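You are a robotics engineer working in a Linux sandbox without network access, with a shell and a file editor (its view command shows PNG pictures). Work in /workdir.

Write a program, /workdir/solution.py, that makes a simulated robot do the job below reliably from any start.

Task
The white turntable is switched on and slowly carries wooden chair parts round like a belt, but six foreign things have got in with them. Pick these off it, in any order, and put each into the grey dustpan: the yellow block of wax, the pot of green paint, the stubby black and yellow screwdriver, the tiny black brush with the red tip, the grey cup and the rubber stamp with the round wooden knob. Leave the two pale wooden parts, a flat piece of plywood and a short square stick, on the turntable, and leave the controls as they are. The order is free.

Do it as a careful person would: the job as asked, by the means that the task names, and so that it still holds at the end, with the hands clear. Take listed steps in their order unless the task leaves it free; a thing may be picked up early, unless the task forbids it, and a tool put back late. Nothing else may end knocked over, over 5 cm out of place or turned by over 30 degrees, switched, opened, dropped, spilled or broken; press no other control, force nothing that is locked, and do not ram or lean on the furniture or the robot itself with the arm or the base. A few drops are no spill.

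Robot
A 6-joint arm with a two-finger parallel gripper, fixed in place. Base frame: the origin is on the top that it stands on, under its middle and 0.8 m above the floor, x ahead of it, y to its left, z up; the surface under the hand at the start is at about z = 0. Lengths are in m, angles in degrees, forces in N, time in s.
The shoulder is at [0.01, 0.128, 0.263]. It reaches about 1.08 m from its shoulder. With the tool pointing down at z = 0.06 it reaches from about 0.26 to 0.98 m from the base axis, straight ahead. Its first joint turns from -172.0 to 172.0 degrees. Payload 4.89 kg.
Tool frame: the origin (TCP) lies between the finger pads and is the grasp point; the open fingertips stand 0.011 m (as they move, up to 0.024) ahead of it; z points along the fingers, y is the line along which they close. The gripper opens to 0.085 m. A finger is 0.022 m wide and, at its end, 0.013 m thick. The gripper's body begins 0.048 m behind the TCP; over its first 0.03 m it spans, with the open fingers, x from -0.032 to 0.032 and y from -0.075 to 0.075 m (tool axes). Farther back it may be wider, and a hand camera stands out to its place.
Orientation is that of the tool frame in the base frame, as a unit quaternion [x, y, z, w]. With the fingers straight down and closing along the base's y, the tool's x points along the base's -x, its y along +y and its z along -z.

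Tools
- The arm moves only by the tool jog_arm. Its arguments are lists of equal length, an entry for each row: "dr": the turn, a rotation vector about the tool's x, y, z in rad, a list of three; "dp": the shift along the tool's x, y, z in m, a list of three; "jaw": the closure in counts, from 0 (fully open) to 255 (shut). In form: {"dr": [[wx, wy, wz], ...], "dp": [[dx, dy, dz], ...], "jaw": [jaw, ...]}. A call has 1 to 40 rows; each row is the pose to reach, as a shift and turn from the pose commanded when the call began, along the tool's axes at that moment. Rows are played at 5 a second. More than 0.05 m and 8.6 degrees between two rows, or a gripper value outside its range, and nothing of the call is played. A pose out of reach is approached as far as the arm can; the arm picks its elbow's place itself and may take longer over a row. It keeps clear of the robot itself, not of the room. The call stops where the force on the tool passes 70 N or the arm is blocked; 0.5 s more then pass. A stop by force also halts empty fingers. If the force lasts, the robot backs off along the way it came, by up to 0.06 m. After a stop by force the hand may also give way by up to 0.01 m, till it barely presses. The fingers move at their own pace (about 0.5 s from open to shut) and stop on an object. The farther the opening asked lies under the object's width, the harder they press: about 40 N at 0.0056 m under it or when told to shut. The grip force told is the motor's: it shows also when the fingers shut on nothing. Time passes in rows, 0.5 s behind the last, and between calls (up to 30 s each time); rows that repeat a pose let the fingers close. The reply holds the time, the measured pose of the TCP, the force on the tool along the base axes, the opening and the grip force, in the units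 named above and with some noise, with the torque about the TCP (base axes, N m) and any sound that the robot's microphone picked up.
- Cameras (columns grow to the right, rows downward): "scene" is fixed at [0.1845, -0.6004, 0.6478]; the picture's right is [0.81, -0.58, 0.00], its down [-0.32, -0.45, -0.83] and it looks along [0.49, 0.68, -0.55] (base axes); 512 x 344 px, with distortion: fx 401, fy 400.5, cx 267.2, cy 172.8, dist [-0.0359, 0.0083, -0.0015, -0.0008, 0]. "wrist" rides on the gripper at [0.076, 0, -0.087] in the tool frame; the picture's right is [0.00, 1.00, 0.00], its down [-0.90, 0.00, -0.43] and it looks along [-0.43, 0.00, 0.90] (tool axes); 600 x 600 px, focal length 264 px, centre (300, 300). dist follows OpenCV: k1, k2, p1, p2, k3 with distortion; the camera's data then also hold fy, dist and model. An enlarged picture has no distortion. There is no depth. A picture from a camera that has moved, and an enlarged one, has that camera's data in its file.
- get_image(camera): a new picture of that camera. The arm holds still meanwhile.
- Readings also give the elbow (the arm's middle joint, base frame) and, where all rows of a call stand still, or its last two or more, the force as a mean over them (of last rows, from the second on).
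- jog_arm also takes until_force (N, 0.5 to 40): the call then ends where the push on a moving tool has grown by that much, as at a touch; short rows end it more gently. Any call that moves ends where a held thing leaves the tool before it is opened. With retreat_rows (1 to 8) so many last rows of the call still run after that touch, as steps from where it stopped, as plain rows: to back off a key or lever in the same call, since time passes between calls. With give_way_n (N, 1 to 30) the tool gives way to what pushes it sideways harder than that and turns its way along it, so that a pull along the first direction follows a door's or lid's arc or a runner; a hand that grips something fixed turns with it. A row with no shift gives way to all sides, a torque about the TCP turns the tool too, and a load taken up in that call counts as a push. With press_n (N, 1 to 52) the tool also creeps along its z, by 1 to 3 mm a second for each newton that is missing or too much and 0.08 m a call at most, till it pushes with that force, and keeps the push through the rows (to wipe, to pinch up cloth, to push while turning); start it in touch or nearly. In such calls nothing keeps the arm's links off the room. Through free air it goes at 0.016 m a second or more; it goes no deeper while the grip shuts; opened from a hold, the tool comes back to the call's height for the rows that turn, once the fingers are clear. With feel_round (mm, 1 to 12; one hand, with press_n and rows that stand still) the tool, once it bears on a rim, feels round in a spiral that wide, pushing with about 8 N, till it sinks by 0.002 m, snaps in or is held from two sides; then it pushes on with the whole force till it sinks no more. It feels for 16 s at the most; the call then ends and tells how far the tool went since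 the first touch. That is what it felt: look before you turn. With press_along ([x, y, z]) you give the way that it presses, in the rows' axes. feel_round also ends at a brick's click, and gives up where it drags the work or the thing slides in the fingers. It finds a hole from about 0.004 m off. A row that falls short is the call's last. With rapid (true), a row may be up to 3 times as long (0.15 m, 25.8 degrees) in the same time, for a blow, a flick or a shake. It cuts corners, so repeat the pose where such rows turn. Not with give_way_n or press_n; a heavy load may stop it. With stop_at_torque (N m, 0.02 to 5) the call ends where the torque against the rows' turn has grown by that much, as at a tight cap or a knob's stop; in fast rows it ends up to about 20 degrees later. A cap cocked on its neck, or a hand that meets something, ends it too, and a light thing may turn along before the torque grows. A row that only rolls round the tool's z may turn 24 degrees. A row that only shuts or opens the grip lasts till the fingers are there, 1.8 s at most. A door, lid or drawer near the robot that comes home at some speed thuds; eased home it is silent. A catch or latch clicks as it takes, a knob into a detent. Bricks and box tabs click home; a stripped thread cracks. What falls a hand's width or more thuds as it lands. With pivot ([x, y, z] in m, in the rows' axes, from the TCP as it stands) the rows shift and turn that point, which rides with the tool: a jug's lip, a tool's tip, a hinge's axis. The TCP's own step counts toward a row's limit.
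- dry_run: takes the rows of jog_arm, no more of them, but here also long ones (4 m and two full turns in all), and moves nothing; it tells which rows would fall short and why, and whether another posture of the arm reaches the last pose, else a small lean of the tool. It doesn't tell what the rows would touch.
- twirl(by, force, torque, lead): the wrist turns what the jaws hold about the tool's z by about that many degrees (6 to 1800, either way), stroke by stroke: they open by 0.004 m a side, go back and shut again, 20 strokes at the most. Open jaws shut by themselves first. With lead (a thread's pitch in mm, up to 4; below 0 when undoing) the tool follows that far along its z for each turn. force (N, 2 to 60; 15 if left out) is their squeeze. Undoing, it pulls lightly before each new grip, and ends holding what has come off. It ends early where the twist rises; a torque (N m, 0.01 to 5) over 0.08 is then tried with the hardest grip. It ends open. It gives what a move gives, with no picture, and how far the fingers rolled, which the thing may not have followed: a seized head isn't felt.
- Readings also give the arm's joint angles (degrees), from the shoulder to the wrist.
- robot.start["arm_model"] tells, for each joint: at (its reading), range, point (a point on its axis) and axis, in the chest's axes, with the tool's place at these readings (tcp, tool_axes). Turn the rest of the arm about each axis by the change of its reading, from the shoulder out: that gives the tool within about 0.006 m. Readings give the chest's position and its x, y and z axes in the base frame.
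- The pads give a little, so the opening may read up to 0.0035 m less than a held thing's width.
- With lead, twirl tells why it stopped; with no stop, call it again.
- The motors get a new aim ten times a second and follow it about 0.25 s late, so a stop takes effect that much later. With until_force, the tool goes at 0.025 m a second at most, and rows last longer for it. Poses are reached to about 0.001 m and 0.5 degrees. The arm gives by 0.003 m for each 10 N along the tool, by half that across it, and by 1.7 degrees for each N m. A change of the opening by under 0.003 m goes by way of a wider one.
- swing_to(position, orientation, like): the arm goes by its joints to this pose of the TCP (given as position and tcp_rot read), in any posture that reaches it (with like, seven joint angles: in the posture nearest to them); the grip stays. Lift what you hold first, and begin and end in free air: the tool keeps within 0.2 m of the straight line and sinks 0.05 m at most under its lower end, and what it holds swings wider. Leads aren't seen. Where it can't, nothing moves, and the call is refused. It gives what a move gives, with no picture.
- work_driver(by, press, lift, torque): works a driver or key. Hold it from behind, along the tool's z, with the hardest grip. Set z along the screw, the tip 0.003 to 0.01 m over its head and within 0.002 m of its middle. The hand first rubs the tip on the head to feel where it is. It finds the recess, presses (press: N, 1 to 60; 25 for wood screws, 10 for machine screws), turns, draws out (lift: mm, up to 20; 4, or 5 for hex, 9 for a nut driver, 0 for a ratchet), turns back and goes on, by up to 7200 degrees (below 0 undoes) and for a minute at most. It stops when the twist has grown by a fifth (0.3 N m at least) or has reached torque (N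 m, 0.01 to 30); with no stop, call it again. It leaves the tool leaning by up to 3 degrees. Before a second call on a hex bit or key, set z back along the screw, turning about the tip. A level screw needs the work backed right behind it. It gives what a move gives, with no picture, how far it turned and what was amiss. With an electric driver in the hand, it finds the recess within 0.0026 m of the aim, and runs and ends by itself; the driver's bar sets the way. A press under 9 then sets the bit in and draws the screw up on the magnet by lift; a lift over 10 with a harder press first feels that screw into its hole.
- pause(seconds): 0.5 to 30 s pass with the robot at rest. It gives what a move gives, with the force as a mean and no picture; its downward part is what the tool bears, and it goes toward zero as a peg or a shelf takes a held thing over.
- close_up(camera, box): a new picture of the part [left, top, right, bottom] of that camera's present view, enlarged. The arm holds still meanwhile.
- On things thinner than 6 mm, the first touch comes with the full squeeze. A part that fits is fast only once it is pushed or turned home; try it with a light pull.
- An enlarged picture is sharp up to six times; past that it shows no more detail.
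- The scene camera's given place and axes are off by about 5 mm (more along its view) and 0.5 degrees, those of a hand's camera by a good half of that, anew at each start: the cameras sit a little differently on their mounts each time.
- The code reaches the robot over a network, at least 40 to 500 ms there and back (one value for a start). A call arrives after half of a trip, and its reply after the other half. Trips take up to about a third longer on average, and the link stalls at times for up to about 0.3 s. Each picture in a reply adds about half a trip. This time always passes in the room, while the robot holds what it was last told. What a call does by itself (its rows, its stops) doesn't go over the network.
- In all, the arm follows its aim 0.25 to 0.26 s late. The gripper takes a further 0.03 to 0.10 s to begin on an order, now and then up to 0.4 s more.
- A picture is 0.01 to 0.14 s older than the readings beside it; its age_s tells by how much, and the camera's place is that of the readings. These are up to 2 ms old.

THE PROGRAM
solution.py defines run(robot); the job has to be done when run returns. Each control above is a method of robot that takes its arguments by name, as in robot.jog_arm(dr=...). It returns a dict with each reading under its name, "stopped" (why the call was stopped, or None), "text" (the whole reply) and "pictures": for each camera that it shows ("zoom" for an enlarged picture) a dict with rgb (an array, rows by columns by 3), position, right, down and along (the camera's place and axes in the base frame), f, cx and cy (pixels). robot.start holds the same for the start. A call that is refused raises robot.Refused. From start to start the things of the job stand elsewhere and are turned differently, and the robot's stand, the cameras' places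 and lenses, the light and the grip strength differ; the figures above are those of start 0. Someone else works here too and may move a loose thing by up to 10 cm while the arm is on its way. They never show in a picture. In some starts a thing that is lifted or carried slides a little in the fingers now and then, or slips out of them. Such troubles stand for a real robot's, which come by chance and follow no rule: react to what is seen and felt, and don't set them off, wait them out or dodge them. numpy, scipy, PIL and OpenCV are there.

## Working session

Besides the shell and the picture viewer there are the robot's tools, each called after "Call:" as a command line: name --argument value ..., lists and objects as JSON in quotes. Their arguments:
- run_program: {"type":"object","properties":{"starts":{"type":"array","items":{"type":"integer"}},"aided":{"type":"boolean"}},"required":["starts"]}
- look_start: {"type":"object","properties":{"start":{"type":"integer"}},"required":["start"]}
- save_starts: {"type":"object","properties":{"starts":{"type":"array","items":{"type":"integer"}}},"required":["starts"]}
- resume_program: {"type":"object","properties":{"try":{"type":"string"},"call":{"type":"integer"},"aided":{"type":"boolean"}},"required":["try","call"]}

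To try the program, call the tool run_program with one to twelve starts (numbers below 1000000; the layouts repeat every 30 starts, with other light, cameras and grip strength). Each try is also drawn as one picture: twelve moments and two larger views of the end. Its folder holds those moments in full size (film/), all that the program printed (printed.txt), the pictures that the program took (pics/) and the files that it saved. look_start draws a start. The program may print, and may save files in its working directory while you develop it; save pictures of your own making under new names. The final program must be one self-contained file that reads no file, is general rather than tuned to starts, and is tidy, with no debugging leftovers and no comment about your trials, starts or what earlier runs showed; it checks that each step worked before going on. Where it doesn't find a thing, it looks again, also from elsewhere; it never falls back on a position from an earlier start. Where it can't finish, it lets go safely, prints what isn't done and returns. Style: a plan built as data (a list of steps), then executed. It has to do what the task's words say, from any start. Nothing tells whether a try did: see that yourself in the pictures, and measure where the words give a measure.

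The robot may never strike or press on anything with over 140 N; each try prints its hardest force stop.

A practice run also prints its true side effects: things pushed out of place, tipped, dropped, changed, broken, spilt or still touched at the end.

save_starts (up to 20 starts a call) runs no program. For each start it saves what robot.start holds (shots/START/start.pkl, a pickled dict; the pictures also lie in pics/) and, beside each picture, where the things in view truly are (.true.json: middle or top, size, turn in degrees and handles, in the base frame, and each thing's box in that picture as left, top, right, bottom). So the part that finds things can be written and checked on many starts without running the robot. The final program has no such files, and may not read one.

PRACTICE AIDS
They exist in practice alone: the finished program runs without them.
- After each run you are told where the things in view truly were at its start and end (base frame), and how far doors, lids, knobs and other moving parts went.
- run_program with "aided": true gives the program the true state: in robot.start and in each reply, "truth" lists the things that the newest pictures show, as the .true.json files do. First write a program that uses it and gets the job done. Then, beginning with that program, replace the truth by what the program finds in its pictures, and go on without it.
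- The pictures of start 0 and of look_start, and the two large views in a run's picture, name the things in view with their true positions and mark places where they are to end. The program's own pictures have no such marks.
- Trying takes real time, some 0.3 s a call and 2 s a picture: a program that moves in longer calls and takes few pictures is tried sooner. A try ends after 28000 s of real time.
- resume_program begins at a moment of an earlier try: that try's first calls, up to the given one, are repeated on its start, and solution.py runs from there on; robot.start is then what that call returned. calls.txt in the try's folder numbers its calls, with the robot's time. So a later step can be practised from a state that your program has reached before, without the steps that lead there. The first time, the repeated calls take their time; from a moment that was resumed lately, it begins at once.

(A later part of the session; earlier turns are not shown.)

```bash
cd /workdir && sed -n 60,140p runs/032_start317/calls.txt | cut -c1-200
```

```text
60 155.4 s jog_arm
61 157.0 s jog_arm
62 160.0 s jog_arm
63 161.2 s jog_arm
64 163.9 s jog_arm
65 164.0 s get_image
66 167.9 s jog_arm
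67 168.1 s get_image
68 175.5 s jog_arm
69 175.6 s get_image
70 178.6 s jog_arm
71 182.9 s jog_arm
72 184.3 s jog_arm
73 186.5 s jog_arm
74 187.7 s jog_arm
75 191.0 s jog_arm
76 191.2 s get_image
77 195.1 s jog_arm
78 195.2 s get_image
79 206.1 s jog_arm
80 206.3 s get_image
81 210.1 s jog_arm
82 214.3 s jog_arm
83 215.8 s jog_arm
84 217.4 s jog_arm
85 221.0 s jog_arm
86 221.1 s get_image
87 223.5 s jog_arm
88 230.2 s jog_arm
89 231.6 s jog_arm
90 233.7 s jog_arm
91 235.2 s jog_arm
92 235.3 s get_image
93 241.1 s jog_arm
94 241.2 s get_image
95 244.0 s jog_arm
96 248.1 s jog_arm
97 249.7 s jog_arm
98 251.2 s jog_arm
99 253.8 s jog_arm
100 253.9 s get_image
101 256.1 s jog_arm
102 262.5 s jog_arm
103 263.9 s jog_arm
104 266.0 s jog_arm
105 267.4 s jog_arm
106 267.6 s get_image
107 274.6 s jog_arm
108 274.8 s get_image
109 279.7 s jog_arm
110 279.8 s get_image
111 284.4 s jog_arm
112 287.8 s jog_arm
113 289.1 s jog_arm
114 290.8 s jog_arm
115 292.3 s jog_arm
116 296.0 s jog_arm
117 296.1 s get_image
118 298.5 s jog_arm
119 304.8 s jog_arm
120 306.3 s jog_arm
121 308.4 s jog_arm
122 310.0 s jog_arm
123 310.2 s get_image
124 315.0 s jog_arm
125 315.1 s get_image
126 319.2 s jog_arm
127 319.4 s get_image
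```

```bash
cd /workdir && python3 - <<'E'
from PIL import Image, ImageDraw
ids=['072','075','085','087','090','098','100','103','110','117','119','126']
W=450
m=Image.new('RGB',(W*4,W*3))
for i,k in enumerate(ids):
    im=Image.open(f'runs/032_start317/pics/{k}_wrist.png').convert('RGB').resize((W,W))
    ImageDraw.Draw(im).text((5,5),k,fill=(255,0,0))
    m.paste(im,((i%4)*W,(i//4)*W))
m.save('/tmp/c317.png')
E
```

```text
(no output)
```

View /tmp/c317.png

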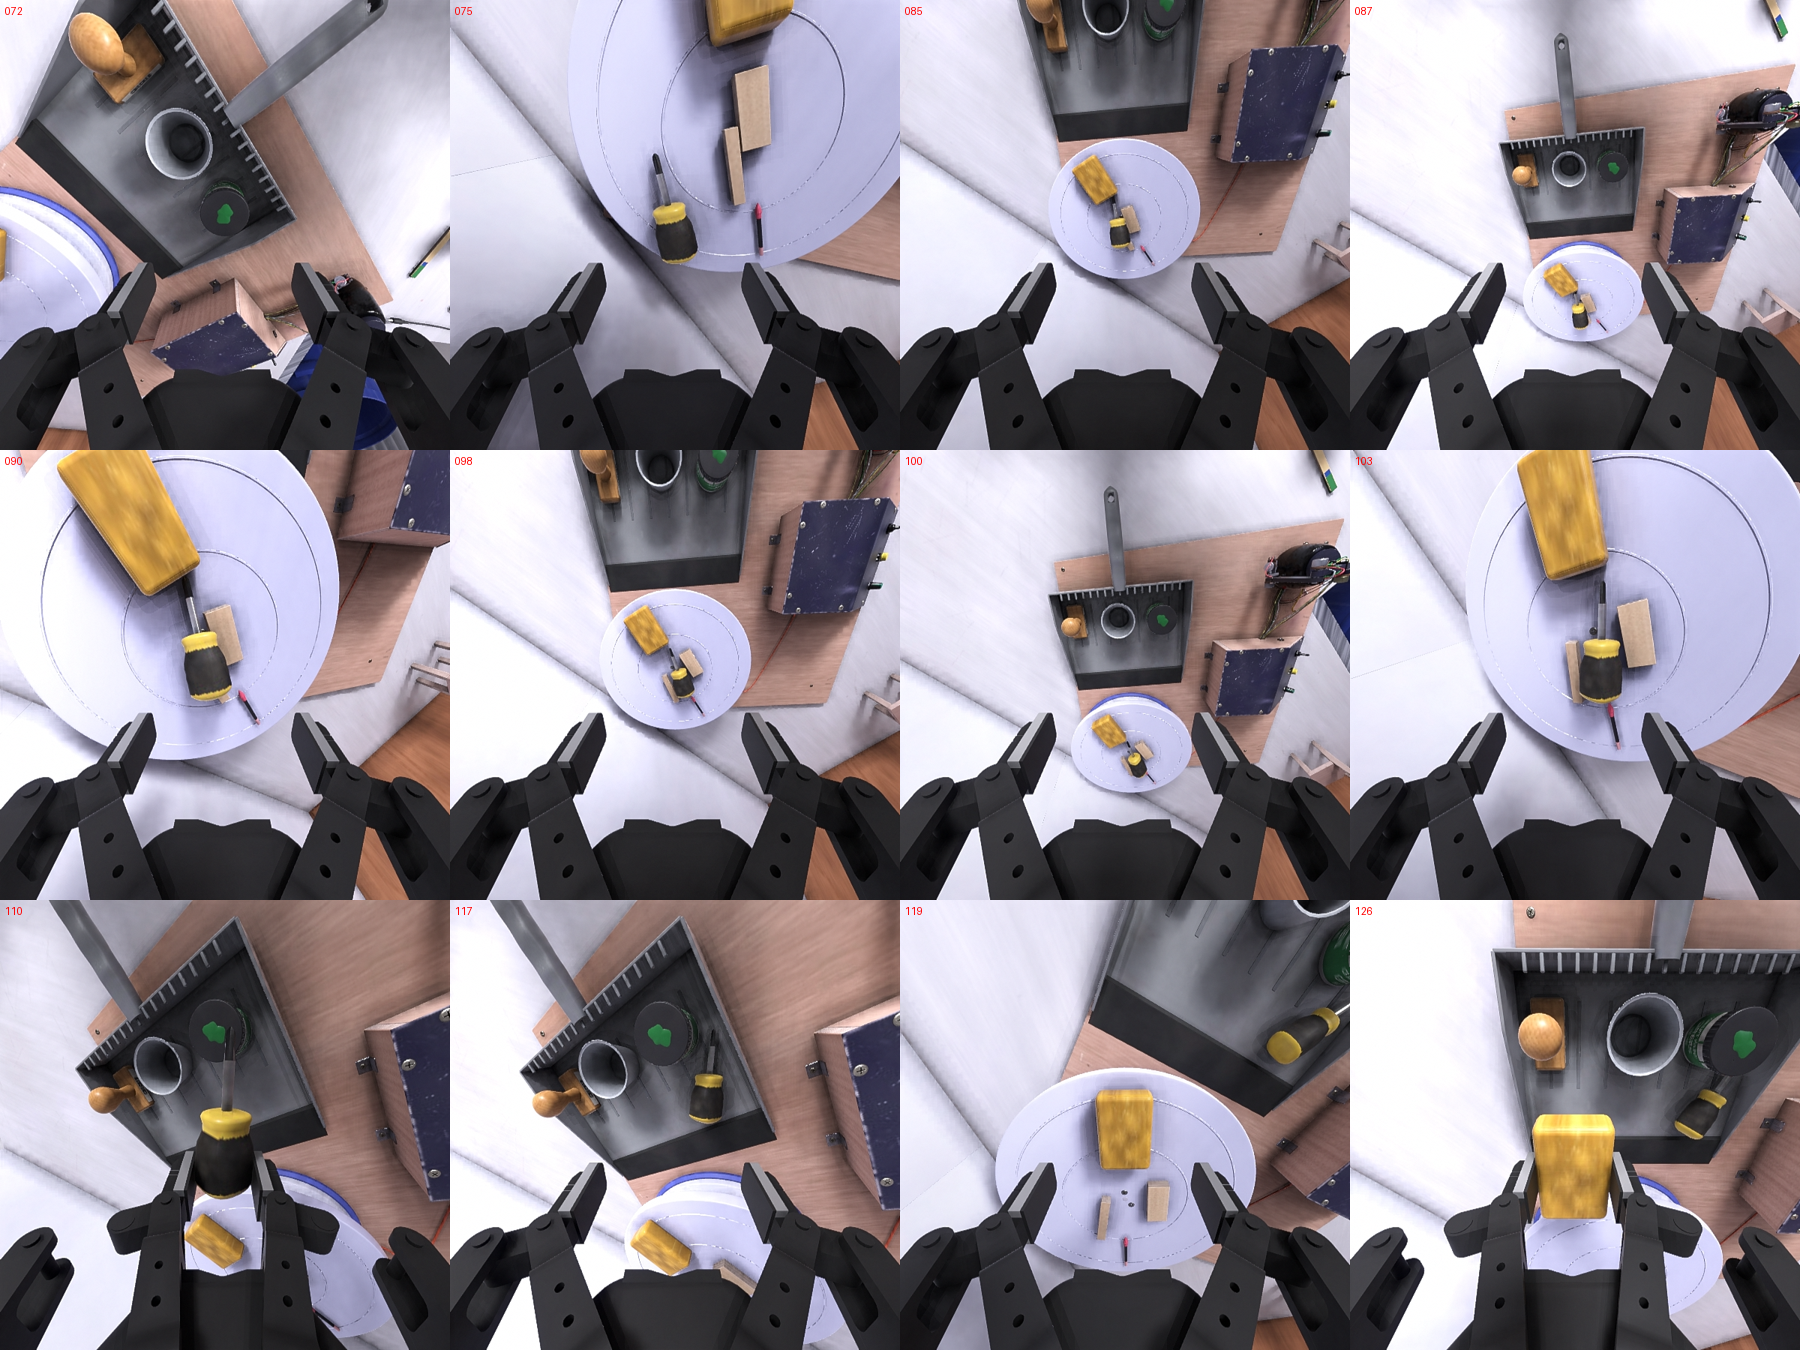

